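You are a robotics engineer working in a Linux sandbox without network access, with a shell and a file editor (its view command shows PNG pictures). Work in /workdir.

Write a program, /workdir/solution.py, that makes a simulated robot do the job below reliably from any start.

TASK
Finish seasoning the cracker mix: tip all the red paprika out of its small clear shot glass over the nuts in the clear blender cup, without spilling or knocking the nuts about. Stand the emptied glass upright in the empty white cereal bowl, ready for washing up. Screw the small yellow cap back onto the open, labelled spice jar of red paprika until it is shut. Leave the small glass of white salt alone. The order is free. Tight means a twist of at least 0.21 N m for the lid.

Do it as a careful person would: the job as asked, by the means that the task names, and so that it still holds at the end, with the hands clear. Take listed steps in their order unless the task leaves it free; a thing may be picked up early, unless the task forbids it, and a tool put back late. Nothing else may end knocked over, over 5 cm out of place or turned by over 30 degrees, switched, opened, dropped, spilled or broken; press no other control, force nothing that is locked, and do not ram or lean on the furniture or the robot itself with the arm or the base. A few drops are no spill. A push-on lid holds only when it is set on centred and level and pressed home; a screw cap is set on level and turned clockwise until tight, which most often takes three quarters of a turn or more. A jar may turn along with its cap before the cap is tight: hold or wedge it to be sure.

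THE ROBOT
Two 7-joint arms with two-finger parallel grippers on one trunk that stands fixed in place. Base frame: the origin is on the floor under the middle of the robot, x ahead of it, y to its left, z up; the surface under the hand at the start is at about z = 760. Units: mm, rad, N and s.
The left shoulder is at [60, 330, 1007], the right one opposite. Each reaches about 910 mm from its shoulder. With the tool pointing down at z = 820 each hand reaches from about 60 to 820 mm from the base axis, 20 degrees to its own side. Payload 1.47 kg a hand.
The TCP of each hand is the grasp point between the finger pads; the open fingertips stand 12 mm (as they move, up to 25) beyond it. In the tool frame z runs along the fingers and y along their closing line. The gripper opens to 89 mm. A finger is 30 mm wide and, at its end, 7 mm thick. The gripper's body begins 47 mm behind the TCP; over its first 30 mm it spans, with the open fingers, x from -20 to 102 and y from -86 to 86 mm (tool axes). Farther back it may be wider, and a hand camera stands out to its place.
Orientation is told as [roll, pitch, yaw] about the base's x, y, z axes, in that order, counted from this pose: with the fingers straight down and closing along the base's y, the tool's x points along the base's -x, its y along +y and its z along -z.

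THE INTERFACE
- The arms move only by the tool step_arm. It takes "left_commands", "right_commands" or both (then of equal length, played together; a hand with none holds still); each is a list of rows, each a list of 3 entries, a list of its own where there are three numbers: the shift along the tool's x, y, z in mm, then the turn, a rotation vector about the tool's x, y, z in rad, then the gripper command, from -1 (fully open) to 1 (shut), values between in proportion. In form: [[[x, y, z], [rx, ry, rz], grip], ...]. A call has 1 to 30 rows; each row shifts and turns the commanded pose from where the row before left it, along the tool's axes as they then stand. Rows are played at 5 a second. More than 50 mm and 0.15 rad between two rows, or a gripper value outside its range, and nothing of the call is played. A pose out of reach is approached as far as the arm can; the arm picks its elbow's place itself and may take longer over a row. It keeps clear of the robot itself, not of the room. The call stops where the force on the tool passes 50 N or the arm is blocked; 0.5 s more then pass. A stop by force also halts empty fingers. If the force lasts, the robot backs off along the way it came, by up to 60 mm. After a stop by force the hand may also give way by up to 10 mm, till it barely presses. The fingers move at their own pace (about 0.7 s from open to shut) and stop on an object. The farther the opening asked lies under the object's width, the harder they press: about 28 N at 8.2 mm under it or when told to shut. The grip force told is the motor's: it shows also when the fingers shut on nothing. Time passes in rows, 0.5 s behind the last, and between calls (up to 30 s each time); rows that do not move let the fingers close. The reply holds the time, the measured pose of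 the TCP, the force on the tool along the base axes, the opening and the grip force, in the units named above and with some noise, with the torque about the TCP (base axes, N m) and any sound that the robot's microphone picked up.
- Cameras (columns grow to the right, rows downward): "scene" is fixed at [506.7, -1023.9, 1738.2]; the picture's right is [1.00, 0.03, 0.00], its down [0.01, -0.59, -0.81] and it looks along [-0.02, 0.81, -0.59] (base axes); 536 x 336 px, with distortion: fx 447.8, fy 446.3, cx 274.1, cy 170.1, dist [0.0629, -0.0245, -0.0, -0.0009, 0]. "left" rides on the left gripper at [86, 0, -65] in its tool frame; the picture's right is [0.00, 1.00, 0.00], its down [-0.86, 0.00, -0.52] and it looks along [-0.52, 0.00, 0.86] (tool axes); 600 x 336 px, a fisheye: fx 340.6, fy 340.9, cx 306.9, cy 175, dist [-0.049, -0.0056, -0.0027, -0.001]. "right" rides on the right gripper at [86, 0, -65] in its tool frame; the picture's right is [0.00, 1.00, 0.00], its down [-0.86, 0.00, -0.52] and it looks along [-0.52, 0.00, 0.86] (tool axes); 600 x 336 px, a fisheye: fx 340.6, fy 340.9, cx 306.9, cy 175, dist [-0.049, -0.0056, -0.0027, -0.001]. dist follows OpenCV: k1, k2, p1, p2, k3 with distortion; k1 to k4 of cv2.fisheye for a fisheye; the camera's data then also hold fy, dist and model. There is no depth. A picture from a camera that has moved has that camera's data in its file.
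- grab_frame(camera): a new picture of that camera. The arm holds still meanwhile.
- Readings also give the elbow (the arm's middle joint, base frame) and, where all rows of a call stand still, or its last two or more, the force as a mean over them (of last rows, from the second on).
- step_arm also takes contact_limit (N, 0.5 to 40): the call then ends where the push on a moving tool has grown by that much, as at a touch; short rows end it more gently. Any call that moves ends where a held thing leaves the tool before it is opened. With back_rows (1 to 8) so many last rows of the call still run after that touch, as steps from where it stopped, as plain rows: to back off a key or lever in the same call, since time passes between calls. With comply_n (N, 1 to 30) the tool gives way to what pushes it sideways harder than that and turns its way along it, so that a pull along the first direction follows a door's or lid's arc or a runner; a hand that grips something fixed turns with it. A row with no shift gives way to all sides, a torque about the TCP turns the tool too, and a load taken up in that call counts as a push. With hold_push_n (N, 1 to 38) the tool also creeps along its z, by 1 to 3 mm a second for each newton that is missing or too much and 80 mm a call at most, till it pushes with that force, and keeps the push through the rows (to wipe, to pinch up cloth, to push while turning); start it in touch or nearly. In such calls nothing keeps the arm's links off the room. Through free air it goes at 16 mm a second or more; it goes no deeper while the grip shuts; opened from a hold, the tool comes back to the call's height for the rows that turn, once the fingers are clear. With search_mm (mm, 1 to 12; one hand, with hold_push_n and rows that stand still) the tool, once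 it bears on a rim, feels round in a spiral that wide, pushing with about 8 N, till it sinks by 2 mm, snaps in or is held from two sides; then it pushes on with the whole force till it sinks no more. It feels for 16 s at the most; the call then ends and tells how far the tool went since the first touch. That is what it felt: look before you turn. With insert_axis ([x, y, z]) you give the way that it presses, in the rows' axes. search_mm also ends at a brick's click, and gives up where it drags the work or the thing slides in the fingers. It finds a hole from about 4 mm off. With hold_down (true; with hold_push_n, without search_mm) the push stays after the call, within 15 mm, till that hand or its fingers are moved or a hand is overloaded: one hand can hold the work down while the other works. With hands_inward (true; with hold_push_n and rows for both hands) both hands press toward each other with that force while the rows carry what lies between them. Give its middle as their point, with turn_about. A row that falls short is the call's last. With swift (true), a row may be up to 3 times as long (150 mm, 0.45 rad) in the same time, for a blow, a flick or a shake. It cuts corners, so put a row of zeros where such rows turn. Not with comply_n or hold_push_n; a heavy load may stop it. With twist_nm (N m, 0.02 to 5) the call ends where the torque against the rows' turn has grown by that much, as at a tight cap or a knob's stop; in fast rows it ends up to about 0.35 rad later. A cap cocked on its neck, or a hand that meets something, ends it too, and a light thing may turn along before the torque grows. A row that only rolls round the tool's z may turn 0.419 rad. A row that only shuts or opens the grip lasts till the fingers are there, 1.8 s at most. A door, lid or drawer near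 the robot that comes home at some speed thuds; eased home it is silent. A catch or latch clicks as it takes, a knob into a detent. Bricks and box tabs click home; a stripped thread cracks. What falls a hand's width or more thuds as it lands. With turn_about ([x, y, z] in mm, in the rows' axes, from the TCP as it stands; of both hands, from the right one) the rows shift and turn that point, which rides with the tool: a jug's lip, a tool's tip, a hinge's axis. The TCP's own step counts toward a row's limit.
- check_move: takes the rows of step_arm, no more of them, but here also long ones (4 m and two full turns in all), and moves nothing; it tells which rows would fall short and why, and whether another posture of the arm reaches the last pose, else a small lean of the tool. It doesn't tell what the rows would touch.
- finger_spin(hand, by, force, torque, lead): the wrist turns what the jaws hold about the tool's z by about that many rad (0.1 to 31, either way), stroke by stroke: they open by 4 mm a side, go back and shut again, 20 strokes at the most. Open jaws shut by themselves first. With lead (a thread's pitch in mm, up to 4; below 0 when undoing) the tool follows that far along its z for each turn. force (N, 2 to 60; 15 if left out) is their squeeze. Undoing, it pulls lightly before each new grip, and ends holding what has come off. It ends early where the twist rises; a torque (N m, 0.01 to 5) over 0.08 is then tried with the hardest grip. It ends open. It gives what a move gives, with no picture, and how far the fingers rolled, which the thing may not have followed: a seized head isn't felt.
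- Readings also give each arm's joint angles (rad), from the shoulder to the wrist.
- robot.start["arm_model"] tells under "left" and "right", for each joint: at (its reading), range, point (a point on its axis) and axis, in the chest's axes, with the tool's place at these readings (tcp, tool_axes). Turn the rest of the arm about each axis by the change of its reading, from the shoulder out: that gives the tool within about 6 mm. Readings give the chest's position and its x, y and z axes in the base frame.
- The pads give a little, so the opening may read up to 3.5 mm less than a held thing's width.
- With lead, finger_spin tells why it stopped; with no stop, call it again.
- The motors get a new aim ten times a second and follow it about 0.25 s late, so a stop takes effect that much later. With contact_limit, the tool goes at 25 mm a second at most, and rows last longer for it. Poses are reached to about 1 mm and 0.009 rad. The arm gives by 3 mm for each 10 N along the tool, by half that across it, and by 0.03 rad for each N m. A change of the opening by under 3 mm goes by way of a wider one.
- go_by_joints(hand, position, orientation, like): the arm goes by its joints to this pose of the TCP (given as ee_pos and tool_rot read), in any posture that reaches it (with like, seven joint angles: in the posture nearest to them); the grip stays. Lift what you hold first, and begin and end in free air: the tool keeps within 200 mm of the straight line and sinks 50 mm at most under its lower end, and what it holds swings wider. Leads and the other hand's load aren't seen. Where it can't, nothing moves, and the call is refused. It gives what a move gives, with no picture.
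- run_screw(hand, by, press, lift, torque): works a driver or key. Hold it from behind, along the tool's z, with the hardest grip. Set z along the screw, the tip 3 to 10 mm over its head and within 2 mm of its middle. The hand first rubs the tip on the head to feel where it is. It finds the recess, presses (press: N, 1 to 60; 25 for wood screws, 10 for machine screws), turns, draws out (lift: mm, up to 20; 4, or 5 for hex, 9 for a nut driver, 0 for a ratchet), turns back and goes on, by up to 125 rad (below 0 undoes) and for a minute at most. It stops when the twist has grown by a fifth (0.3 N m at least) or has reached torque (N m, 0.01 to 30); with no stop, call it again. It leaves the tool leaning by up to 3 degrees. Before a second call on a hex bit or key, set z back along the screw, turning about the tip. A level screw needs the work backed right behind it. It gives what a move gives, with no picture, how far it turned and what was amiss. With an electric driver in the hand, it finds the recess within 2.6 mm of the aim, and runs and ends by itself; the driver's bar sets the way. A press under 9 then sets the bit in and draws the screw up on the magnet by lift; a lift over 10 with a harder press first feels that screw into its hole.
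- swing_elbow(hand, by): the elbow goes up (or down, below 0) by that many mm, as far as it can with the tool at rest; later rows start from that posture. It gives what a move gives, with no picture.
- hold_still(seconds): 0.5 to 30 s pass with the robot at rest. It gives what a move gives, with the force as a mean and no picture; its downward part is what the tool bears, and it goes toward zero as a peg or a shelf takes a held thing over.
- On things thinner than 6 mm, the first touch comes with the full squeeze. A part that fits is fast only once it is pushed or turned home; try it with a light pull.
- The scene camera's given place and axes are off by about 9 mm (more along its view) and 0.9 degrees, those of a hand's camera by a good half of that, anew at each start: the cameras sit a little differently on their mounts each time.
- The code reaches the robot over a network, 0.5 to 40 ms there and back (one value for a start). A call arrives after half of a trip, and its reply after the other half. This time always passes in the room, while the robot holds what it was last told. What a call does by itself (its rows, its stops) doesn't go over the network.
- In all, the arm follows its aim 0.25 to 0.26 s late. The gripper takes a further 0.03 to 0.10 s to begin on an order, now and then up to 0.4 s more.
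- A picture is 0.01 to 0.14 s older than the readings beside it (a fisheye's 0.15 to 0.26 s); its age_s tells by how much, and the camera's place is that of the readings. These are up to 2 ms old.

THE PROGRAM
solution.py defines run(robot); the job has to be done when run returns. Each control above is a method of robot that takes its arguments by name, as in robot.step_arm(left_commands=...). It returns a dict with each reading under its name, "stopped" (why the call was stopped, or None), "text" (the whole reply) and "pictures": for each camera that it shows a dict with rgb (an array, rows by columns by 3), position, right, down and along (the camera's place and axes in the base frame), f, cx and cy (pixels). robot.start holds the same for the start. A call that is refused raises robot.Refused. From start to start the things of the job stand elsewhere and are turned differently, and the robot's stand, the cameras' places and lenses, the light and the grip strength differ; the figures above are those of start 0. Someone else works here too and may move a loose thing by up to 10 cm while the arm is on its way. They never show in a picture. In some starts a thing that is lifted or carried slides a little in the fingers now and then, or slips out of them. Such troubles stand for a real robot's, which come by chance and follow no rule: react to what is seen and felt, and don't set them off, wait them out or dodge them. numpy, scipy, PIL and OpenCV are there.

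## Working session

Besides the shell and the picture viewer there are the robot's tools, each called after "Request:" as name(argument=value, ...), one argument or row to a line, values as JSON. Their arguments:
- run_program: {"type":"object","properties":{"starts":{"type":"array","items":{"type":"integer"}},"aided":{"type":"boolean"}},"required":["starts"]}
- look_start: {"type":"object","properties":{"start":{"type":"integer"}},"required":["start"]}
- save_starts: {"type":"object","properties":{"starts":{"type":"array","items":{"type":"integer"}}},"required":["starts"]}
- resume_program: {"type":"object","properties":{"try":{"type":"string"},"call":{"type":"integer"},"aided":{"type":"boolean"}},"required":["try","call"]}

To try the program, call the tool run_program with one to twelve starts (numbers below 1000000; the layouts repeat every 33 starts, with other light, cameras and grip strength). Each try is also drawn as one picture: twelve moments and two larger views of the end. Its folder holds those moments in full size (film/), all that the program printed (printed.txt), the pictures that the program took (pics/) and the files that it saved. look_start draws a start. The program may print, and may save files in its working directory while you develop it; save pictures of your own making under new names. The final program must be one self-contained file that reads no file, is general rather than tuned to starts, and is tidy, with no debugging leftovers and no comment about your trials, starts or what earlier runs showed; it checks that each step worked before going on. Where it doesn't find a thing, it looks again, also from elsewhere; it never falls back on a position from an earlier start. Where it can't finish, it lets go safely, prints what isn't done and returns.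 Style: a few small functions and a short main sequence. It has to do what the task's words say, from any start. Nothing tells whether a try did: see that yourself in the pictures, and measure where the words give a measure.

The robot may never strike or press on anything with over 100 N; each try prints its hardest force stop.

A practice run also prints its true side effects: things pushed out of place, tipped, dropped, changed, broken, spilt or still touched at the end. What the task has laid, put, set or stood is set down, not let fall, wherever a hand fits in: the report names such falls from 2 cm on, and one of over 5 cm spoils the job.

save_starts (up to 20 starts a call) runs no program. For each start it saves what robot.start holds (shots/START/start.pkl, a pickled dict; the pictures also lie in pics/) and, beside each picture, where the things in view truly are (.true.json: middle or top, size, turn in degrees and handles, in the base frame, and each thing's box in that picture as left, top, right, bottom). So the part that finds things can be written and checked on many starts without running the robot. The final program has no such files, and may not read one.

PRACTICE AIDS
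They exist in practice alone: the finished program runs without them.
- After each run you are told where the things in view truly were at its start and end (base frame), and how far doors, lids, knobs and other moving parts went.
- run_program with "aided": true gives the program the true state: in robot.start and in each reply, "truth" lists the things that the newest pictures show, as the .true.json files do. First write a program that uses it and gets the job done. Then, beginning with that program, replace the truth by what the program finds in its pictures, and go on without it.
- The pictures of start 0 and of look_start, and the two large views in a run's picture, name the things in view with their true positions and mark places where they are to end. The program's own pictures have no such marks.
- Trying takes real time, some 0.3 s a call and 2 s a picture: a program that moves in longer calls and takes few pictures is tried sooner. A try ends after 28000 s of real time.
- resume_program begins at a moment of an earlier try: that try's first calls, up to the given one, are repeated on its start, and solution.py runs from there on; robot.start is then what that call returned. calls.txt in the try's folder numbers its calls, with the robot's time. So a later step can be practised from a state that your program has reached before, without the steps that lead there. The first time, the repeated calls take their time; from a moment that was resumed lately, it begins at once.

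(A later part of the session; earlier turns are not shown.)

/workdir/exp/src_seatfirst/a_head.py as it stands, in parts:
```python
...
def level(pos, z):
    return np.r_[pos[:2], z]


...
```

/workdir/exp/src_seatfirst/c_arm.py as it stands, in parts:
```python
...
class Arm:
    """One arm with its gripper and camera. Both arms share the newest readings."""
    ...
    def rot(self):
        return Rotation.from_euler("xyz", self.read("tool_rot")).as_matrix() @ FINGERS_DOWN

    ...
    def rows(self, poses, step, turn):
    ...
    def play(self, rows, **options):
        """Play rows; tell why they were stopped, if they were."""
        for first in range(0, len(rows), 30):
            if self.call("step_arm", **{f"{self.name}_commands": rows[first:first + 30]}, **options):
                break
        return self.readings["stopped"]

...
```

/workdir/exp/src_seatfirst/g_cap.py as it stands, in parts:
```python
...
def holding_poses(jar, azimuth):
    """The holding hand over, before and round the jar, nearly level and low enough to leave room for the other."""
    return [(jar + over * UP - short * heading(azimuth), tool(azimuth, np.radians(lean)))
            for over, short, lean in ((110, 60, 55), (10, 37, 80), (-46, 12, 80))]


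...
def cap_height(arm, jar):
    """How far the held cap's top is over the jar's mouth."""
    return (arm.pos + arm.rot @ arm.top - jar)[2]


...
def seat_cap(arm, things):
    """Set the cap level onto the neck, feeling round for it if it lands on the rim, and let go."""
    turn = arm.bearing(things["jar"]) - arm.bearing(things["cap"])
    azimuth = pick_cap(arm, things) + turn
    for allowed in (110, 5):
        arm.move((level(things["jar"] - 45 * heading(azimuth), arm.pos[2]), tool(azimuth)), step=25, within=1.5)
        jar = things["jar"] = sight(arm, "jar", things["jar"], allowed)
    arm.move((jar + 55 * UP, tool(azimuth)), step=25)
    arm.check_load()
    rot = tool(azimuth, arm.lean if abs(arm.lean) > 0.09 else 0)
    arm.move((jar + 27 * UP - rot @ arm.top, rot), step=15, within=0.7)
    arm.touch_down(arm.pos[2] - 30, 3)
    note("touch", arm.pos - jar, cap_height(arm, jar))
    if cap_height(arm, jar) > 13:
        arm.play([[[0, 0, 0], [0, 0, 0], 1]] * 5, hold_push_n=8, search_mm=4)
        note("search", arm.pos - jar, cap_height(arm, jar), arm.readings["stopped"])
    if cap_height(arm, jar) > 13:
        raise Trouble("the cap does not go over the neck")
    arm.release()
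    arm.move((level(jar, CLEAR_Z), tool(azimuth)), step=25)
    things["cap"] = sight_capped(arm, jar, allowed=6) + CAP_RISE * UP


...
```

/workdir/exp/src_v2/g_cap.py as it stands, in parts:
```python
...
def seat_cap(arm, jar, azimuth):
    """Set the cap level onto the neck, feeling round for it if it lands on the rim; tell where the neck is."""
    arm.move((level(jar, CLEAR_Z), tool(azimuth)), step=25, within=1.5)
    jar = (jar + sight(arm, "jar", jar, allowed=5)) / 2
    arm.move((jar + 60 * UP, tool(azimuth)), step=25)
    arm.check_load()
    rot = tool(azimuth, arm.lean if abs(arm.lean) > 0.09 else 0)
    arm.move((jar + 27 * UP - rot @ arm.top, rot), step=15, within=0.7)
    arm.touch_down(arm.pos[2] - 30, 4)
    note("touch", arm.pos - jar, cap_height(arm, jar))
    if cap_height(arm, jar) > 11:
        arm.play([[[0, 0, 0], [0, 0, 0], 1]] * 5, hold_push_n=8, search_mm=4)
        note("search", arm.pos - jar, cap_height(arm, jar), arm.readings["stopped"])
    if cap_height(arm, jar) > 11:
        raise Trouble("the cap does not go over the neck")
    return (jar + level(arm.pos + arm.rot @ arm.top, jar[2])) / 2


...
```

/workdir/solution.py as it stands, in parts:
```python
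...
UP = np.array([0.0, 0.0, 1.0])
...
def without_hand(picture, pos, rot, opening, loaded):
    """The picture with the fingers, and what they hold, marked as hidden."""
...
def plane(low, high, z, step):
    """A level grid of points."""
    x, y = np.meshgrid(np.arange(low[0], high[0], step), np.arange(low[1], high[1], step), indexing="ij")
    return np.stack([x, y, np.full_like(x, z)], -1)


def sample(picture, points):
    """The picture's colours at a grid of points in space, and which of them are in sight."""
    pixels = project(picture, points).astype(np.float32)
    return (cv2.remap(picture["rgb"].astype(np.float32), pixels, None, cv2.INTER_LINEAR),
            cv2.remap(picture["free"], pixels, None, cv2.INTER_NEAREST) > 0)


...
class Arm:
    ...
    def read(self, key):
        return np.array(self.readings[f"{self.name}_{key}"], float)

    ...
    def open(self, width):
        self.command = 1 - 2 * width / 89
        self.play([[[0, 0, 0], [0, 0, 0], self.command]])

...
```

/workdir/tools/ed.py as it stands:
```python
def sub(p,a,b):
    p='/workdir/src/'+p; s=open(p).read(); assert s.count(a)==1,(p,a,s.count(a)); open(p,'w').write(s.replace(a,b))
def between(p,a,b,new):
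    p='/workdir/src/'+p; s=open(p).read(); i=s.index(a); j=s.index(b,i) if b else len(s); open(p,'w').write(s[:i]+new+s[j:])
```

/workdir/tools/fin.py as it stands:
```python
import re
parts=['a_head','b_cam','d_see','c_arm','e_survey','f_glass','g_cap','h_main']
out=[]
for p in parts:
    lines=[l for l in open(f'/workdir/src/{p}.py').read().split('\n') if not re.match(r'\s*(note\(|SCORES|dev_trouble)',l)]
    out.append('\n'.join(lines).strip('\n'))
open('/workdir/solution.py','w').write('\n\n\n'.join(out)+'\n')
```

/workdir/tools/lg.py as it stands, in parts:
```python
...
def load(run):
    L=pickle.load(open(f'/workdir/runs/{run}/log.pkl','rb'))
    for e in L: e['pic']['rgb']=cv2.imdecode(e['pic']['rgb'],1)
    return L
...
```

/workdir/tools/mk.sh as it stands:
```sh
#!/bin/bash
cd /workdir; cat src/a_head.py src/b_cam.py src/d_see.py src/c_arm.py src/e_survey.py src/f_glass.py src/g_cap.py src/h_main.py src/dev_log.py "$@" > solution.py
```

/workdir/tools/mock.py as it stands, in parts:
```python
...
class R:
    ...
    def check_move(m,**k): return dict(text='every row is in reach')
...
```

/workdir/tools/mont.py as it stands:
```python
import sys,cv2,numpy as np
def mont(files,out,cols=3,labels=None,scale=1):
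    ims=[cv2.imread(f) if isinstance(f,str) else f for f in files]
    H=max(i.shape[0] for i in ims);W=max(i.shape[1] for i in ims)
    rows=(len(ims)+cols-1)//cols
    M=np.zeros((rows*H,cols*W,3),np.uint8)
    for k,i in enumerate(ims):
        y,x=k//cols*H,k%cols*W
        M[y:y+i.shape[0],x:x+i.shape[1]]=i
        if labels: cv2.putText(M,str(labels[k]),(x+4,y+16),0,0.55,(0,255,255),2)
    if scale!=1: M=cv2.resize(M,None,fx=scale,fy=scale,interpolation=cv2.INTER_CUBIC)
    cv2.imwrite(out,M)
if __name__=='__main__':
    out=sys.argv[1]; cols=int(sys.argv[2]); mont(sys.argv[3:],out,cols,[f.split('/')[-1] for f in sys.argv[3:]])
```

Request:
resume_program(
  try="027_start11",
  call=120,
)

```text
start 11: the program ran to its end; ended at 285 s after 102 calls; force stops 0; side effects: spice jar/cap is still touched; picture: runs/029_start11/film.png
truly, at the start (base frame, mm): paprika glass middle [719.0, 285.0, 816.0], turned 102.0 degrees; blender cup middle [648.0, 151.0, 838.0], turned -90.0 degrees; bowl top [315.0, -261.0, 768.0], turned 19.0 degrees; spice jar middle [257.0, 224.0, 810.0], turned -121.0 degrees; salt glass middle [569.0, 226.0, 816.0], turned -90.0 degrees; macadamia nut middle [653.0, 186.0, 864.0], turned 174.0 degrees; macadamia nut middle [641.0, 156.0, 860.0], turned 30.0 degrees; macadamia nut middle [658.0, 167.0, 861.0], turned 39.0 degrees; macadamia nut middle [638.0, 118.0, 862.0], turned 95.0 degrees; macadamia nut middle [652.0, 134.0, 862.0], turned 25.0 degrees; macadamia nut middle [672.0, 181.0, 861.0], turned -33.0 degrees; macadamia nut middle [671.0, 157.0, 868.0], turned -2.0 degrees; macadamia nut middle [654.0, 114.0, 871.0], turned 177.0 degrees; macadamia nut middle [672.0, 140.0, 868.0], turned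 -2.0 degrees
truly, at the end (base frame, mm): paprika glass middle [317.0, -262.0, 796.0], turned 66.0 degrees; blender cup middle [648.0, 151.0, 838.0], turned -90.0 degrees; bowl top [315.0, -261.0, 768.0], turned 19.0 degrees; spice jar middle [257.0, 224.0, 810.0], turned -121.0 degrees; lid middle [262.0, 222.0, 874.0], turned -82.0 degrees; salt glass middle [569.0, 226.0, 816.0], turned -90.0 degrees; macadamia nut middle [641.0, 156.0, 860.0], turned 29.0 degrees; macadamia nut middle [653.0, 186.0, 864.0], turned 174.0 degrees; teaspoon middle [597.0, 46.0, 795.0], turned 36.0 degrees; macadamia nut middle [653.0, 134.0, 862.0], turned 26.0 degrees; cereal bowl middle [315.0, -261.0, 794.0], turned 19.0 degrees; bamboo chopping board middle [644.0, 159.0, 774.0], turned -90.0 degrees; macadamia nut middle [654.0, 114.0, 871.0], turned 178.0 degrees; macadamia nut middle [672.0, 181.0, 861.0], turned -33.0 degrees; macadamia nut middle [671.0, 157.0, 868.0], turned -2.0 degrees; macadamia nut middle [672.0, 140.0, 868.0], turned -2.0 degrees
truly, parts that move: blender beater turns from 0 (shut) to 360 (open) degrees: -0 at the start, -0 to -0 on the way, -0 at the end; dehydrator heat dial turns from 0 (shut) to 300 (open) degrees: 0 at the start, 0 to 0 on the way, 0 at the end
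0 [0. 0.] [-0.6 -0.3 22.2] [-0.  -0.8 17.2]  [-0.2 -0.6  1.1] [ 0.02 -0.03  0.01] 192
1 [-0.5  0.5] [-0.6  0.6 22.3] [-0.2 -0.6 17.3]  [-0.5  0.7  0.7] [-0.01  0.   -0.01] 196
2 [ 0.1 -1. ] [ 0.5 -1.  22.3] [ 0.3 -0.4 17.1]  [ 0.2 -1.3  0.6] [-0.03  0.01 -0.01] 200
3 [0.7 1. ] [ 1.3  0.8 22.3] [ 1.2  1.  17. ]  [-0.3 -0.8 -0.6] [-0.01 -0.02 -0.01] 205
4 [-1.4 -0.2] [-1.6 -0.4 22.4] [-0.6 -0.2 17.1]  [ 0.3 -0.2 -0.4] [-0.04  0.   -0.01] 209
5 [ 1.3 -0.8] [ 1.1 -0.9 22.7] [ 1.6 -0.2 17.2]  [-0.2  0.2  0.1] [0.02 0.02 0.01] 212
6 [-0.4  1.7] [-0.3  0.3 22.1] [-1.5  0.6 17.3]  [0.9 0.5 0.6] [ 0.01 -0.03  0.03] 217
7 [-0.9 -1.6] [-0.9 -2.1 22.6] [-0.2 -3.2 17.3]  [-0.4  0.1  0.1] [-0.03 -0.02  0.  ] 221
8 [1.9 0.7] [ 1.7  0.2 23.2] [ 2.4  0.1 17.2]  [ 0.3  0.1 -0.1] [-0.02  0.01  0.01] 226
9 [-1.9  0.8] [-2.   1.  22.5] [-2.4  1.2 17.3]  [-0.9  0.6  0.1] [ 0.   -0.03  0.01] 231
10 [ 0.9 -2. ] [ 0.6 -2.5 22.9] [-0.1 -2.9 17.2]  [ 0.3 -0.6  0.9] [0.   0.05 0.  ] 235
11 [0.7 2.2] [ 1.   2.7 22.7] [ 1.6  2.9 17.5]  [ 0.1 -0.2 -0.9] [0.02 0.01 0.01] 240
12 [-2.1 -1.2] [-2.9 -1.  21.6] [-3.  -1.6 17.1]  [ 0.3  0.2 -0.2] [ 0.01 -0.01  0.01] 245
13 [ 2.5 -0.5] [ 1.6 -0.4 23. ] [ 1.9  0.2 17.3]  [ 0.1 -0.1  1.8] [0.01 0.02 0.02] 249
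14 [-1.5  2.1] [-1.5  2.5 22.6] [-1.   2.5 17.2]  [-0.5 -0.3  0. ] [0.   0.04 0.01] 253
15 [-0.3 -2.7] [ 0.1 -2.8 22.6] [ 0.2 -3.9 17. ]  [-1.1  0.2  1.2] [ 0.02  0.03 -0.03] 258
16 [2.1 1.8] [ 2.1  1.  22.6] [ 2.7  0.7 17.3]  [-0.3  0.   0.4] [ 0.02  0.03 -0.02] 262
17 [-2.9  0.1] [-2.1  0.3 22.7] [-0.8 -0.1 17.3]  [0.6 0.4 0.7] [-0.02 -0.06 -0.01] 267
18 [ 2.1 -2.1] [ 2.6 -1.7 21.8] [ 2.9 -2.1 17.1]  [ 0.2  0.  -0.3] [-0.01  0.01 -0.02] 272
19 [-0.1  3. ] [ 0.1  3.1 22.8] [ 0.2  4.3 17.3]  [0.5 0.6 0.9] [-0.02 -0.03  0.  ] 275
20 [-2.  -2.4] [-1.6 -1.8 23. ] [-1.2 -2.4 17.1]  [0.5 0.3 1.5] [ 0.01 -0.02  0.04] 279
21 [3.2 0.4] [ 3.4 -0.5 22.4] [ 4.3 -0.7 17.2]  [ 0.7 -0.3  0.7] [-0.01  0.03  0.02] 284
```

```bash
cd /workdir && cp exp/src_v2/* src/ && python3 - <<'E'
import sys; sys.path.insert(0,'tools')
from ed import *
sub('g_cap.py','8 * UP','7 * UP')
s=open('src/g_cap.py').read().replace('cap_height(arm, jar) > 11','cap_height(arm, jar) > 13'); open('src/g_cap.py','w').write(s)
E
python3 tools/fin.py; python3 tools/mock.py 8 | tail -3; cp solution.py exp/final_v2.py; awk 'length>130' solution.py | wc -l; wc -l solution.py
```

```text
Done
0
861 solution.py
```

Request:
run_program(
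  starts=[212,213,214,215,216,217,218,219,220,221,222,223],
)

```text
start 212: the program ran to its end; ended at 269 s after 171 calls; force stops 0; side effects: none; picture: runs/030_start212/film.png
truly, at the start (base frame, mm): paprika glass middle [789.0, -81.0, 816.0], turned 81.0 degrees; blender cup middle [698.0, 51.0, 838.0], turned -90.0 degrees; bowl top [377.0, -179.0, 768.0], turned 124.0 degrees; spice jar middle [286.0, -2.0, 810.0], turned -105.0 degrees; cereal bowl middle [377.0, -179.0, 794.0], turned 124.0 degrees
truly, at the end (base frame, mm): paprika glass middle [378.0, -178.0, 796.0], turned 150.0 degrees; blender cup middle [698.0, 51.0, 838.0], turned -90.0 degrees; bowl top [377.0, -179.0, 768.0], turned 124.0 degrees; spice jar middle [286.0, -3.0, 810.0], turned -105.0 degrees; blender beater middle [610.0, 470.0, 788.0], turned to -0.0 degrees (shut 0.0, open 360.0); black blender lid middle [610.0, 470.0, 783.0], turned -70.0 degrees; sponge middle [575.0, -335.0, 776.0]; wooden spatula middle [570.0, 740.0, 766.0], turned -82.0 degrees
truly, parts that move: blender beater turns from 0 (shut) to 360 (open) degrees: -0 at the start, -0 to -0 on the way, -0 at the end; dehydrator heat dial turns from 0 (shut) to 300 (open) degrees: 0 at the start, 0 to 0 on the way, 0 at the end
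Done

start 213: the program ran to its end; ended at 279 s after 183 calls; force stops 0; side effects: none; picture: runs/030_start213/film.png
truly, at the start (base frame, mm): paprika glass middle [724.0, 218.0, 816.0], turned 18.0 degrees; blender cup middle [698.0, 101.0, 838.0], turned -90.0 degrees; bowl top [351.0, -280.0, 768.0], turned -127.0 degrees; spice jar middle [414.0, 186.0, 810.0], turned 116.0 degrees; salt glass middle [619.0, 176.0, 816.0], turned -90.0 degrees
truly, at the end (base frame, mm): paprika glass middle [351.0, -275.0, 796.0], turned 14.0 degrees; blender cup middle [698.0, 101.0, 838.0], turned -90.0 degrees; bowl top [351.0, -280.0, 768.0], turned -127.0 degrees; spice jar middle [414.0, 184.0, 810.0], turned 115.0 degrees; cereal bowl middle [351.0, -280.0, 794.0], turned -127.0 degrees; blender beater middle [610.0, 520.0, 788.0], turned to -0.0 degrees (shut 0.0, open 360.0); black blender lid middle [610.0, 520.0, 783.0], turned -70.0 degrees; lid middle [414.0, 184.0, 855.0], turned 76.0 degrees
truly, parts that move: blender beater turns from 0 (shut) to 360 (open) degrees: -0 at the start, -0 to -0 on the way, -0 at the end; dehydrator heat dial turns from 0 (shut) to 300 (open) degrees: 0 at the start, 0 to 0 on the way, 0 at the end; pulse button slides from 0 (shut) to 3 (open) mm: -0 at the start, -0 to -0 on the way, -0 at the end; blender switch turns from 0 (shut) to 60 (open) degrees: 0 at the start, 0 to 0 on the way, 0 at the end
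Done

start 214: the program ran to its end; ended at 273 s after 178 calls; force stops 0; side effects: none; picture: runs/030_start214/film.png
truly, at the start (base frame, mm): paprika glass middle [897.0, -48.0, 788.0], turned 126.0 degrees; blender cup middle [748.0, 51.0, 838.0], turned -90.0 degrees; bowl top [437.0, -351.0, 768.0], turned 124.0 degrees; spice jar middle [459.0, 268.0, 810.0], turned -107.0 degrees
truly, at the end (base frame, mm): paprika glass middle [437.0, -351.0, 796.0], turned 45.0 degrees; blender cup middle [748.0, 51.0, 838.0], turned -90.0 degrees; bowl top [437.0, -351.0, 768.0], turned 124.0 degrees; spice jar middle [461.0, 268.0, 810.0], turned -108.0 degrees; cereal bowl middle [437.0, -351.0, 794.0], turned 124.0 degrees; lid middle [461.0, 268.0, 855.0], turned 173.0 degrees
truly, parts that move: blender beater turns from 0 (shut) to 360 (open) degrees: -0 at the start, -0 to -0 on the way, -0 at the end; pulse button slides from 0 (shut) to 3 (open) mm: -0 at the start, -0 to -0 on the way, -0 at the end; blender switch turns from 0 (shut) to 60 (open) degrees: 0 at the start, 0 to 0 on the way, 0 at the end
Done

start 215: the program ran to its end; ended at 272 s after 179 calls; force stops 0; side effects: none; picture: runs/030_start215/film.png
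truly, at the start (base frame, mm): paprika glass middle [773.0, 221.0, 816.0], turned 93.0 degrees; blender cup middle [748.0, 101.0, 838.0], turned -90.0 degrees; bowl top [432.0, -322.0, 768.0], turned 14.0 degrees; spice jar middle [415.0, 250.0, 810.0], turned -70.0 degrees; cereal bowl middle [432.0, -322.0, 794.0], turned 14.0 degrees
truly, at the end (base frame, mm): paprika glass middle [431.0, -323.0, 796.0], turned 94.0 degrees; blender cup middle [748.0, 101.0, 838.0], turned -90.0 degrees; bowl top [432.0, -322.0, 768.0], turned 14.0 degrees; spice jar middle [415.0, 250.0, 810.0], turned -69.0 degrees; lid middle [415.0, 250.0, 855.0], turned 82.0 degrees; salt glass middle [669.0, 176.0, 816.0], turned -90.0 degrees; blender beater middle [660.0, 520.0, 788.0], turned to -0.0 degrees (shut 0.0, open 360.0); black blender lid middle [660.0, 520.0, 783.0], turned -70.0 degrees; bamboo chopping board middle [744.0, 109.0, 774.0], turned -90.0 degrees; macadamia nut middle [771.0, 107.0, 868.0], turned -2.0 degrees; macadamia nut middle [754.0, 64.0, 871.0], turned 178.0 degrees; teaspoon middle [697.0, -4.0, 795.0], turned 36.0 degrees; macadamia nut middle [772.0, 90.0, 868.0], turned -2.0 degrees; macadamia nut middle [774.0, 69.0, 870.0], turned 41.0 degrees
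truly, parts that move: blender beater turns from 0 (shut) to 360 (open) degrees: -0 at the start, -0 to -0 on the way, -0 at the end; blender switch turns from 0 (shut) to 60 (open) degrees: 0 at the start, 0 to 0 on the way, 0 at the end; pulse button slides from 0 (shut) to 3 (open) mm: -0 at the start, -0 to -0 on the way, -0 at the end
Trouble: the right arm fell 73 mm short
Done

start 216: the program ran to its end; ended at 284 s after 186 calls; force stops 0; side effects: none; picture: runs/030_start216/film.png
truly, at the start (base frame, mm): paprika glass middle [833.0, -21.0, 816.0], turned -72.0 degrees; blender cup middle [748.0, 101.0, 838.0], turned -90.0 degrees; bowl top [393.0, -133.0, 768.0], turned -9.0 degrees; spice jar middle [325.0, 258.0, 810.0], turned 179.0 degrees; lid middle [520.0, 20.0, 769.0], turned -90.0 degrees
truly, at the end (base frame, mm): paprika glass middle [392.0, -131.0, 796.0], turned -12.0 degrees; blender cup middle [748.0, 101.0, 838.0], turned -90.0 degrees; bowl top [393.0, -133.0, 768.0], turned -9.0 degrees; spice jar middle [325.0, 258.0, 810.0], turned 179.0 degrees; lid middle [325.0, 258.0, 855.0], turned -179.0 degrees; blender beater middle [660.0, 520.0, 788.0], turned to -0.0 degrees (shut 0.0, open 360.0)
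truly, parts that move: blender beater turns from 0 (shut) to 360 (open) degrees: -0 at the start, -0 to -0 on the way, -0 at the end; blender switch turns from 0 (shut) to 60 (open) degrees: 0 at the start, 0 to 0 on the way, 0 at the end; pulse button slides from 0 (shut) to 3 (open) mm: -0 at the start, -0 to -0 on the way, -0 at the end
Done

start 217: the program ran to its end; ended at 273 s after 177 calls; force stops 0; side effects: none; picture: runs/030_start217/film.png
truly, at the start (base frame, mm): paprika glass middle [761.0, -66.0, 816.0], turned 52.0 degrees; blender cup middle [698.0, 51.0, 838.0], turned -90.0 degrees; bowl top [403.0, -249.0, 768.0], turned 101.0 degrees; spice jar middle [311.0, 39.0, 810.0], turned 50.0 degrees
truly, at the end (base frame, mm): paprika glass middle [405.0, -245.0, 796.0], turned -38.0 degrees; blender cup middle [698.0, 51.0, 838.0], turned -90.0 degrees; bowl top [403.0, -249.0, 768.0], turned 101.0 degrees; spice jar middle [311.0, 38.0, 810.0], turned 48.0 degrees; blender beater middle [610.0, 470.0, 788.0], turned to -0.0 degrees (shut 0.0, open 360.0); cereal bowl middle [403.0, -249.0, 794.0], turned 101.0 degrees; black blender lid middle [610.0, 470.0, 783.0], turned -70.0 degrees; wooden spatula middle [570.0, 740.0, 766.0], turned -82.0 degrees; sponge middle [575.0, -335.0, 776.0]
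truly, parts that move: blender beater turns from 0 (shut) to 360 (open) degrees: -0 at the start, -0 to -0 on the way, -0 at the end
Done

start 218: the program ran to its end; ended at 274 s after 179 calls; force stops 0; side effects: none; picture: runs/030_start218/film.png
truly, at the start (base frame, mm): paprika glass middle [848.0, -14.0, 788.0], turned 159.0 degrees; blender cup middle [698.0, 101.0, 838.0], turned -90.0 degrees; bowl top [356.0, -117.0, 768.0], turned 82.0 degrees; spice jar middle [281.0, 117.0, 810.0], turned 62.0 degrees; cereal bowl middle [356.0, -117.0, 794.0], turned 82.0 degrees; lid middle [470.0, 20.0, 769.0], turned -90.0 degrees
truly, at the end (base frame, mm): paprika glass middle [357.0, -117.0, 796.0], turned 108.0 degrees; blender cup middle [698.0, 101.0, 838.0], turned -90.0 degrees; bowl top [356.0, -117.0, 768.0], turned 82.0 degrees; spice jar middle [281.0, 116.0, 810.0], turned 62.0 degrees; blender beater middle [610.0, 520.0, 788.0], turned to -0.0 degrees (shut 0.0, open 360.0); black blender lid middle [610.0, 520.0, 783.0], turned -70.0 degrees
truly, parts that move: blender beater turns from 0 (shut) to 360 (open) degrees: -0 at the start, -0 to -0 on the way, -0 at the end; dehydrator heat dial turns from 0 (shut) to 300 (open) degrees: 0 at the start, 0 to 0 on the way, 0 at the end
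Done

start 219: the program ran to its end; ended at 269 s after 174 calls; force stops 0; side effects: none; picture: runs/030_start219/film.png
truly, at the start (base frame, mm): paprika glass middle [758.0, -8.0, 816.0], turned -159.0 degrees; blender cup middle [698.0, 101.0, 838.0], turned -90.0 degrees; bowl top [370.0, -229.0, 768.0], turned -91.0 degrees; spice jar middle [396.0, 114.0, 810.0], turned -14.0 degrees
truly, at the end (base frame, mm): paprika glass middle [371.0, -228.0, 796.0], turned -107.0 degrees; blender cup middle [698.0, 101.0, 838.0], turned -90.0 degrees; bowl top [370.0, -229.0, 768.0], turned -91.0 degrees; spice jar middle [396.0, 113.0, 810.0], turned -14.0 degrees; blender beater middle [610.0, 520.0, 788.0], turned to -0.0 degrees (shut 0.0, open 360.0); black blender lid middle [610.0, 520.0, 783.0], turned -70.0 degrees; cereal bowl middle [370.0, -229.0, 794.0], turned -91.0 degrees
truly, parts that move: blender beater turns from 0 (shut) to 360 (open) degrees: -0 at the start, -0 to -0 on the way, -0 at the end; dehydrator heat dial turns from 0 (shut) to 300 (open) degrees: 0 at the start, 0 to 0 on the way, 0 at the end
Done

start 220: the program ran to its end; ended at 295 s after 185 calls; force stops 0; side effects: none; picture: runs/030_start220/film.png
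truly, at the start (base frame, mm): paprika glass middle [792.0, -41.0, 816.0], turned 144.0 degrees; blender cup middle [698.0, 101.0, 838.0], turned -90.0 degrees; bowl top [397.0, -123.0, 768.0], turned 177.0 degrees; spice jar middle [321.0, 356.0, 810.0], turned 63.0 degrees; cereal bowl middle [397.0, -123.0, 794.0], turned 177.0 degrees; lid middle [470.0, 20.0, 769.0], turned -90.0 degrees
truly, at the end (base frame, mm): paprika glass middle [396.0, -124.0, 796.0], turned -144.0 degrees; blender cup middle [698.0, 101.0, 838.0], turned -90.0 degrees; bowl top [397.0, -123.0, 768.0], turned 177.0 degrees; spice jar middle [320.0, 356.0, 810.0], turned 64.0 degrees; lid middle [320.0, 356.0, 855.0], turned -147.0 degrees; blender beater middle [610.0, 520.0, 788.0], turned to -0.0 degrees (shut 0.0, open 360.0); black blender lid middle [610.0, 520.0, 783.0], turned -70.0 degrees
truly, parts that move: blender beater turns from 0 (shut) to 360 (open) degrees: -0 at the start, -0 to -0 on the way, -0 at the end; dehydrator heat dial turns from 0 (shut) to 300 (open) degrees: 0 at the start, 0 to 0 on the way, 0 at the end; pulse button slides from 0 (shut) to 3 (open) mm: -0 at the start, -0 to -0 on the way, -0 at the end; blender switch turns from 0 (shut) to 60 (open) degrees: 0 at the start, 0 to 0 on the way, 0 at the end
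Done

start 221: the program ran to its end; ended at 273 s after 178 calls; force stops 0; side effects: none; picture: runs/030_start221/film.png
truly, at the start (base frame, mm): paprika glass middle [778.0, 193.0, 816.0], turned 155.0 degrees; blender cup middle [748.0, 101.0, 838.0], turned -90.0 degrees; bowl top [437.0, -299.0, 768.0], turned -164.0 degrees; spice jar middle [379.0, 285.0, 810.0], turned 177.0 degrees
truly, at the end (base frame, mm): paprika glass middle [437.0, -299.0, 796.0], turned 175.0 degrees; blender cup middle [748.0, 101.0, 838.0], turned -90.0 degrees; bowl top [437.0, -299.0, 768.0], turned -164.0 degrees; spice jar middle [379.0, 285.0, 810.0], turned 177.0 degrees; lid middle [379.0, 285.0, 855.0], turned -178.0 degrees; cereal bowl middle [437.0, -299.0, 794.0], turned -164.0 degrees; blender beater middle [660.0, 520.0, 788.0], turned to -0.0 degrees (shut 0.0, open 360.0)
truly, parts that move: blender beater turns from 0 (shut) to 360 (open) degrees: -0 at the start, -0 to -0 on the way, -0 at the end; blender switch turns from 0 (shut) to 60 (open) degrees: 0 at the start, 0 to 0 on the way, 0 at the end; pulse button slides from 0 (shut) to 3 (open) mm: -0 at the start, -0 to -0 on the way, -0 at the end
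Done

start 222: the program ran to its end; ended at 376 s after 231 calls; force stops 0; side effects: none; picture: runs/030_start222/film.png
truly, at the start (base frame, mm): paprika glass middle [738.0, 150.0, 816.0], turned -109.0 degrees; blender cup middle [698.0, 51.0, 838.0], turned -90.0 degrees; bowl top [406.0, -167.0, 768.0], turned -68.0 degrees; spice jar middle [410.0, 52.0, 810.0], turned 134.0 degrees; cereal bowl middle [406.0, -167.0, 794.0], turned -68.0 degrees; lid middle [470.0, -30.0, 769.0], turned -90.0 degrees
truly, at the end (base frame, mm): paprika glass middle [405.0, -161.0, 796.0], turned -90.0 degrees; blender cup middle [698.0, 51.0, 838.0], turned -90.0 degrees; bowl top [406.0, -167.0, 768.0], turned -68.0 degrees; spice jar middle [410.0, 52.0, 810.0], turned 134.0 degrees; blender beater middle [610.0, 470.0, 788.0], turned to -0.0 degrees (shut 0.0, open 360.0); black blender lid middle [610.0, 470.0, 783.0], turned -70.0 degrees; wooden spatula middle [570.0, 740.0, 766.0], turned -82.0 degrees; sponge middle [575.0, -335.0, 776.0]
truly, parts that move: blender beater turns from 0 (shut) to 360 (open) degrees: -0 at the start, -0 to -0 on the way, -0 at the end
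Trouble: the cap is not where it should be
Trouble: the cap is not where it should be
Trouble: the cap is not where it should be
Trouble: the cap is not where it should be
Not done: screw the cap tight

start 223: the program ran to its end; ended at 282 s after 184 calls; force stops 0; side effects: none; picture: runs/030_start223/film.png
truly, at the start (base frame, mm): paprika glass middle [793.0, 88.0, 788.0], turned 82.0 degrees; blender cup middle [648.0, 101.0, 838.0], turned -90.0 degrees; bowl top [278.0, -286.0, 768.0], turned -3.0 degrees; spice jar middle [238.0, 59.0, 810.0], turned -24.0 degrees; cereal bowl middle [278.0, -286.0, 794.0], turned -3.0 degrees
truly, at the end (base frame, mm): paprika glass middle [277.0, -286.0, 796.0], turned 84.0 degrees; blender cup middle [648.0, 101.0, 838.0], turned -90.0 degrees; bowl top [278.0, -286.0, 768.0], turned -3.0 degrees; spice jar middle [238.0, 58.0, 810.0], turned -24.0 degrees; blender beater middle [560.0, 520.0, 788.0], turned to -0.0 degrees (shut 0.0, open 360.0); black blender lid middle [560.0, 520.0, 783.0], turned -70.0 degrees; cereal bowl middle [278.0, -286.0, 794.0], turned -3.0 degrees; wooden spatula middle [520.0, 790.0, 766.0], turned -82.0 degrees; sponge middle [525.0, -285.0, 776.0]
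truly, parts that move: blender beater turns from 0 (shut) to 360 (open) degrees: -0 at the start, -0 to -0 on the way, -0 at the end; dehydrator heat dial turns from 0 (shut) to 300 (open) degrees: 0 at the start, 0 to 0 on the way, 0 at the end; pulse button slides from 0 (shut) to 3 (open) mm: -0 at the start, -0 to -0 on the way, -0 at the end
Done
```

```bash
cd /workdir && sed -n '92,135p' runs/030_start222/calls.txt | tr '\n' ';' | cut -c1-1200; echo; ls runs/030_start222/pics/*.png | sed -n '24,32p'; tail -14 runs/030_start215/calls.txt | tr '\n' ';'; python3 tools/mont.py view/a.png 2 $(ls runs/030_start222/pics/*.png | sed -n '26,29p')
```

```text
92 154.8 s step_arm;93 157.9 s go_by_joints;94 159.0 s hold_still;95 159.0 s grab_frame;96 162.2 s go_by_joints;97 165.8 s go_by_joints;98 166.8 s hold_still;99 166.8 s grab_frame;100 169.5 s go_by_joints;101 170.5 s hold_still;102 170.5 s grab_frame;103 172.3 s go_by_joints;104 173.3 s hold_still;105 173.3 s grab_frame;106 174.8 s go_by_joints;107 175.8 s hold_still;108 175.8 s grab_frame;109 178.1 s go_by_joints;110 179.1 s hold_still;111 179.2 s grab_frame;112 180.4 s step_arm;113 182.8 s go_by_joints;114 183.8 s hold_still;115 183.8 s grab_frame;116 186.5 s go_by_joints;117 190.0 s go_by_joints;118 191.1 s hold_still;119 191.1 s grab_frame;120 193.9 s go_by_joints;121 195.0 s hold_still;122 195.0 s grab_frame;123 196.9 s go_by_joints;124 197.9 s hold_still;125 197.9 s grab_frame;126 199.5 s go_by_joints;127 200.6 s hold_still;128 200.6 s grab_frame;129 202.8 s go_by_joints;130 203.8 s hold_still;131 203.8 s grab_frame;132 205.5 s step_arm;133 207.6 s go_by_joints;134 208.6 s hold_still;135 208.7 s grab_frame;

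runs/030_start222/pics/100_left.png
runs/030_start222/pics/102_left.png
runs/030_start222/pics/110_left.png
runs/030_start222/pics/116_left.png
runs/030_start222/pics/121_left.png
runs/030_start222/pics/124_left.png
runs/030_start222/pics/127_left.png
runs/030_start222/pics/131_left.png
runs/030_start222/pics/134_left.png
164 255.4 s step_arm;165 256.5 s hold_still;166 257.2 s step_arm;167 258.2 s hold_still;168 259.0 s step_arm;169 260.0 s hold_still;170 260.8 s step_arm;171 261.8 s hold_still;172 262.9 s step_arm;173 266.7 s step_arm;174 267.8 s step_arm;175 269.6 s step_arm;176 271.6 s go_by_joints;177 272.4 s step_arm;
```

View /workdir/view/a.png

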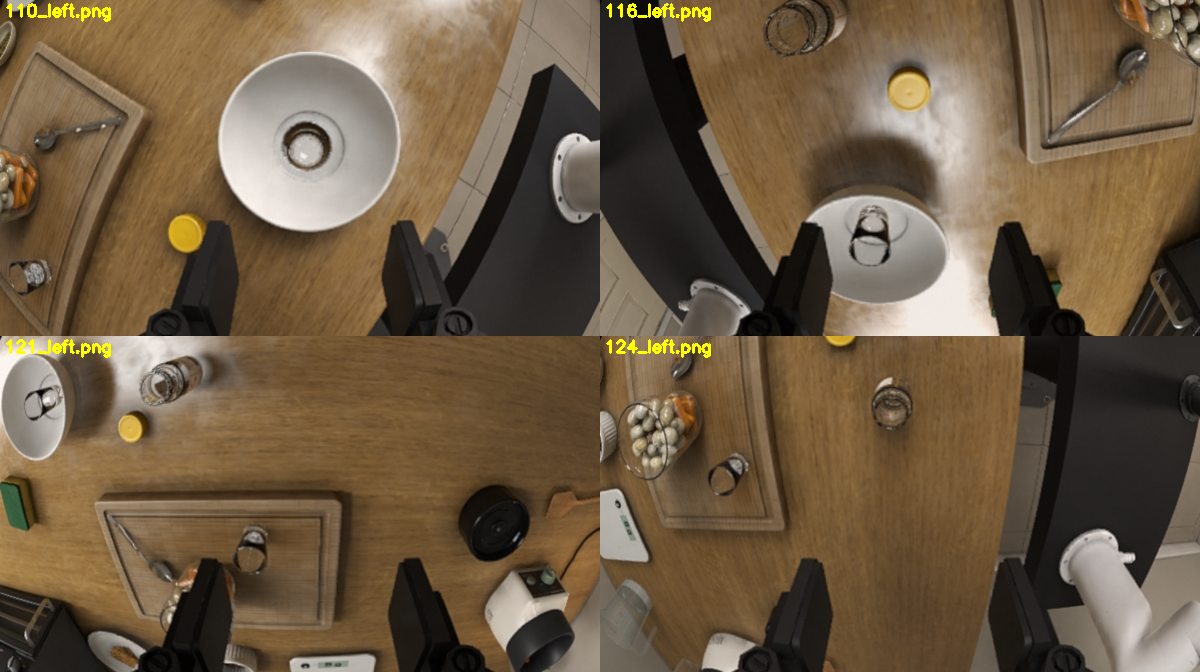

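```bash
cd /workdir && cat tools/raw.py | head -30; cat runs/030_start222/pics/116_left.json | head -c 700; python3 - <<'E'
import cv2,numpy as np
im=cv2.imread('/workdir/runs/030_start222/pics/116_left.png')[...,::-1].astype(float)
for n,(u,v) in dict(cap=(309,89),wood=(200,120),glare=(350,130),board=(500,30)).items():
    c=im[v-8:v+8,u-8:u+8].mean((0,1)); print(n,c.round(),(c/c.sum()).round(3))
E
```

```text
"""pictures of a run without log.pkl"""
import sys,json,glob,cv2,numpy as np; sys.path.insert(0,'/workdir')
import solution as S
from scipy.spatial.transform import Rotation as Ro
def pic(f):
    j=json.load(open(f[:-4]+'.json')); p={k:(np.array(v,float) if isinstance(v,list) else v) for k,v in j.items()}
    p['rgb']=cv2.imread(f)[...,::-1].copy(); return p
{"position": [485.8, 54.7, 1053.2], "right": [0.9802, -0.1981, -0.0006], "down": [-0.1692, -0.8383, 0.5182], "along": [-0.1032, -0.5078, -0.8552], "f": 340.6, "cx": 306.9, "cy": 175.0, "fy": 340.9, "dist": [-0.049, -0.0056, -0.0027, -0.001], "model": "fisheye", "age_s": 0.255}cap [213. 183. 111.] [0.421 0.361 0.218]
wood [118.  92.  62.] [0.434 0.338 0.228]
glare [208. 198. 189.] [0.349 0.333 0.318]
board [113.  86.  55.] [0.445 0.339 0.216]
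```

```bash
cd /workdir && cat > exp/e12.py <<'E'

def run(robot):
    readings=dict(robot.start)
    arms=[Arm(robot,n,readings) for n in('left','right')]; h=arms[1]; h.command=1-2*65/89
    print(h.pos,h.read('joint angles'),h.read('elbow'),arms[0].pos,arms[0].read('elbow'))
    az=np.arctan2(h.rot[1,2],h.rot[0,2]); print(np.degrees(az))
    P=holding_poses(np.array([415,250,860.]),az)
    print(robot.check_move(right_commands=h.rows(P[1::-1],20,0.14))['text'])
    h.play(h.rows(P[1::-1],20,0.14)); print(readings['text'])
    print(robot.check_move(right_commands=h.rows([(level(h.pos,990),h.rot)],35,0.14))['text'])
E
bash tools/mk.sh exp/e12.py
```

```text
(no output)
```

Request:
resume_program(
  try="030_start215",
  call=174,
)

```text
start 215: the program ran to its end; ended at 270 s after 3 calls; force stops 0; side effects: none; picture: runs/031_start215/film.png
truly, at the start (base frame, mm): paprika glass middle [773.0, 221.0, 816.0], turned 93.0 degrees; blender cup middle [748.0, 101.0, 838.0], turned -90.0 degrees; bowl top [432.0, -322.0, 768.0], turned 14.0 degrees; spice jar middle [415.0, 250.0, 810.0], turned -70.0 degrees; cereal bowl middle [432.0, -322.0, 794.0], turned 14.0 degrees
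truly, at the end (base frame, mm): paprika glass middle [431.0, -323.0, 796.0], turned 94.0 degrees; blender cup middle [748.0, 101.0, 838.0], turned -90.0 degrees; bowl top [432.0, -322.0, 768.0], turned 14.0 degrees; spice jar middle [415.0, 250.0, 810.0], turned -69.0 degrees; lid middle [415.0, 250.0, 855.0], turned 82.0 degrees; blender beater middle [660.0, 520.0, 788.0], turned to -0.0 degrees (shut 0.0, open 360.0); black blender lid middle [660.0, 520.0, 783.0], turned -70.0 degrees; salt glass middle [669.0, 176.0, 816.0], turned -90.0 degrees; pulse button middle [767.0, 633.0, 804.0], slid to -0.0 (shut 0.0, open 3.0); blender switch middle [759.0, 677.0, 804.0], turned to 0.0 degrees (shut 0.0, open 60.0); wooden spatula middle [620.0, 790.0, 766.0], turned -82.0 degrees; macadamia nut middle [741.0, 106.0, 860.0], turned 29.0 degrees; macadamia nut middle [758.0, 117.0, 860.0], turned 38.0 degrees; bamboo chopping board middle [744.0, 109.0, 774.0], turned -90.0 degrees; macadamia nut middle [753.0, 83.0, 862.0], turned 31.0 degrees; macadamia nut middle [771.0, 107.0, 868.0], turned -2.0 degrees
truly, parts that move: blender beater turns from 0 (shut) to 360 (open) degrees: -0 at the start, -0 to -0 on the way, -0 at the end; dehydrator heat dial turns from 0 (shut) to 300 (open) degrees: 0 at the start, 0 to 0 on the way, 0 at the end; pulse button slides from 0 (shut) to 3 (open) mm: -0 at the start, -0 to -0 on the way, -0 at the end; blender switch turns from 0 (shut) to 60 (open) degrees: 0 at the start, 0 to 0 on the way, 0 at the end
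[403.3 248.1 814.6] [ 1.05  0.89  0.35  1.7  -1.99  1.39  2.5 ] [ 175.6  -98.4 1153. ] [468.1 499.4 987.8] [  76.4  347.8 1302.8]
9.72669490653412
right hand would fall short: row 6, 7, 8, 9, 10 (row 6: the arm would meet the other arm; short by 5.0 mm and 0.017 rad; another posture of the arm reaches the last pose)
time_s: 269.7
left_ee_pos: [468.2, 499.4, 987.8]
left_tool_rot: [0.004, -0.005, -2.745]
left_force: [-0.7, 0.3, -0.2]
left_torque: [-0.03, -0.01, 0.02]
left_grip_width: 59.7
left_finger_force: 0.0
left_joint angles: [-0.04, -0.108, -0.34, 2.093, -0.035, 1.155, 0.031]
left_elbow: [76.4, 347.8, 1302.8]
right_ee_pos: [371.5, 243.4, 897.9]
right_tool_rot: [-0.003, 1.271, -2.97]
right_force: [-0.1, 0.3, 0.7]
right_torque: [0.0, 0.03, -0.01]
right_grip_width: 65.2
right_finger_force: 0.1
right_joint angles: [0.993, 0.63, 0.45, 1.826, -1.806, 1.285, 2.335]
right_elbow: [156.4, -140.9, 1219.2]
right hand out of reach, approached as far as the arm can: row 6 (row 6: the arm would meet the other arm; short by 4.0 mm and 0.017 rad)
right joints allow a turn about the tool's z of: [0.698, -5.411]
chest position: [0.0, 0.1, 1007.1]
chest axes: [[1.0, 0.0, 0.0], [0.0, 1.0, 0.0], [0.0, 0.0, 1.0]]
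right hand would fall short: row 1, 2, 3 (row 1: the arm would meet the other arm; short by 32.0 mm and 0.0 rad; no clear posture reaches the last pose from here; it does with the tool turned by [0.07, 0.017, 0.244] rad about the base axes)
```

```bash
cd /workdir && bash tools/mk.sh && cat > tools/c1.py <<'E'
import sys,glob,numpy as np,cv2; sys.path[:0]=['/workdir','/workdir/tools']
import solution as S, lg, raw
np.set_printoptions(suppress=True,precision=2,linewidth=200)
from multiprocessing import Pool
def feat(p,c):
    g=S.plane(c-15,c+15.1,c[2],1.0); col,seen=S.sample(p,g); m=np.linalg.norm(g-c,axis=-1)<14
    if seen[m].mean()<0.9: return None
    k=col[m].mean(0); wood=np.median(p['rgb'][p['free']>0].reshape(-1,3)[::7],0)
    return [(k[1]-k[2])/k.sum(),k[1]-k[2],(k[1]-k[2])/(k[0]-k[2]+1e-6),(wood[1]-wood[2])/wood.sum(),wood[1]-wood[2],k.mean(),wood.mean()]
def one(d):
    run=d.split('/')[-1]; o=[]
    try: L=lg.load(run)
    except Exception: return []
    caps=[e['place'] for e in L if e.get('name')=='cap' and 'pick_cap' in e['tag']]
    if not caps: return []
    for i,e in enumerate(L):
        if e['loaded']: continue
        if i<12 or (e.get('name')=='cap'):
            p=S.without_hand(e['pic'],e['pos'],e['rot'],e['width'],False)
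            f=feat(p,caps[0] if i<12 else e['place'])
            if f: o.append((run,i,f))
    return o
R=sum(Pool(2).map(one,sorted(glob.glob('/workdir/runs/01[6-9]*')+glob.glob('/workdir/runs/02[0-7]*'))),[])
A=np.array([r[2] for r in R]); print(len(A)); print(np.percentile(A,[0,1,5,50,95,99,100],axis=0))
for k in (0,1):
    for j in A[:,k].argsort()[:8]: print(R[j][:2],A[j])
    print()
E
python3 tools/c1.py
```

```text
672
[[  0.05  37.34   0.61   0.07  22.    45.98  67.33]
 [  0.1   53.53   0.65   0.08  27.    89.03  71.81]
 [  0.12  72.66   0.71   0.1   30.   111.09  79.18]
 [  0.31 127.4    0.78   0.13  37.   154.44  99.33]
 [  0.34 160.46   0.87   0.14  47.   206.56 123.12]
 [  0.35 171.84   0.95   0.15  51.   222.6  142.43]
 [  0.35 180.45   1.     0.15  57.   241.92 149.33]]
('027_start8', 5) [  0.05  37.34   0.99   0.11  38.   241.92 115.67]
('016_start8', 5) [  0.05  37.79   0.99   0.11  39.   241.84 115.33]
('026_start115', 5) [  0.07  45.8    0.81   0.11  32.   214.21 100.33]
('018_start115', 5) [  0.08  47.82   0.81   0.11  32.   212.38 100.33]
('022_start169', 5) [  0.09  60.32   0.9    0.12  36.   223.54 101.67]
('020_start145', 7) [  0.09  55.87   0.76   0.11  35.   205.12 101.67]
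('017_start0', 5) [  0.1   62.9    0.8    0.1   35.   214.44 112.67]
('018_start99', 5) [  0.1   62.1    0.69   0.11  31.   197.28  92.67]

('027_start8', 5) [  0.05  37.34   0.99   0.11  38.   241.92 115.67]
('016_start8', 5) [  0.05  37.79   0.99   0.11  39.   241.84 115.33]
('026_start165', 58) [ 0.31 43.27  0.61  0.15 44.   46.13 99.  ]
('026_start165', 39) [ 0.31 43.37  0.61  0.15 45.   45.98 99.33]
('026_start165', 77) [  0.32  44.15   0.61   0.15  46.    46.65 102.67]
('026_start115', 5) [  0.07  45.8    0.81   0.11  32.   214.21 100.33]
('018_start115', 5) [  0.08  47.82   0.81   0.11  32.   212.38 100.33]
('020_start145', 7) [  0.09  55.87   0.76   0.11  35.   205.12 101.67]
```

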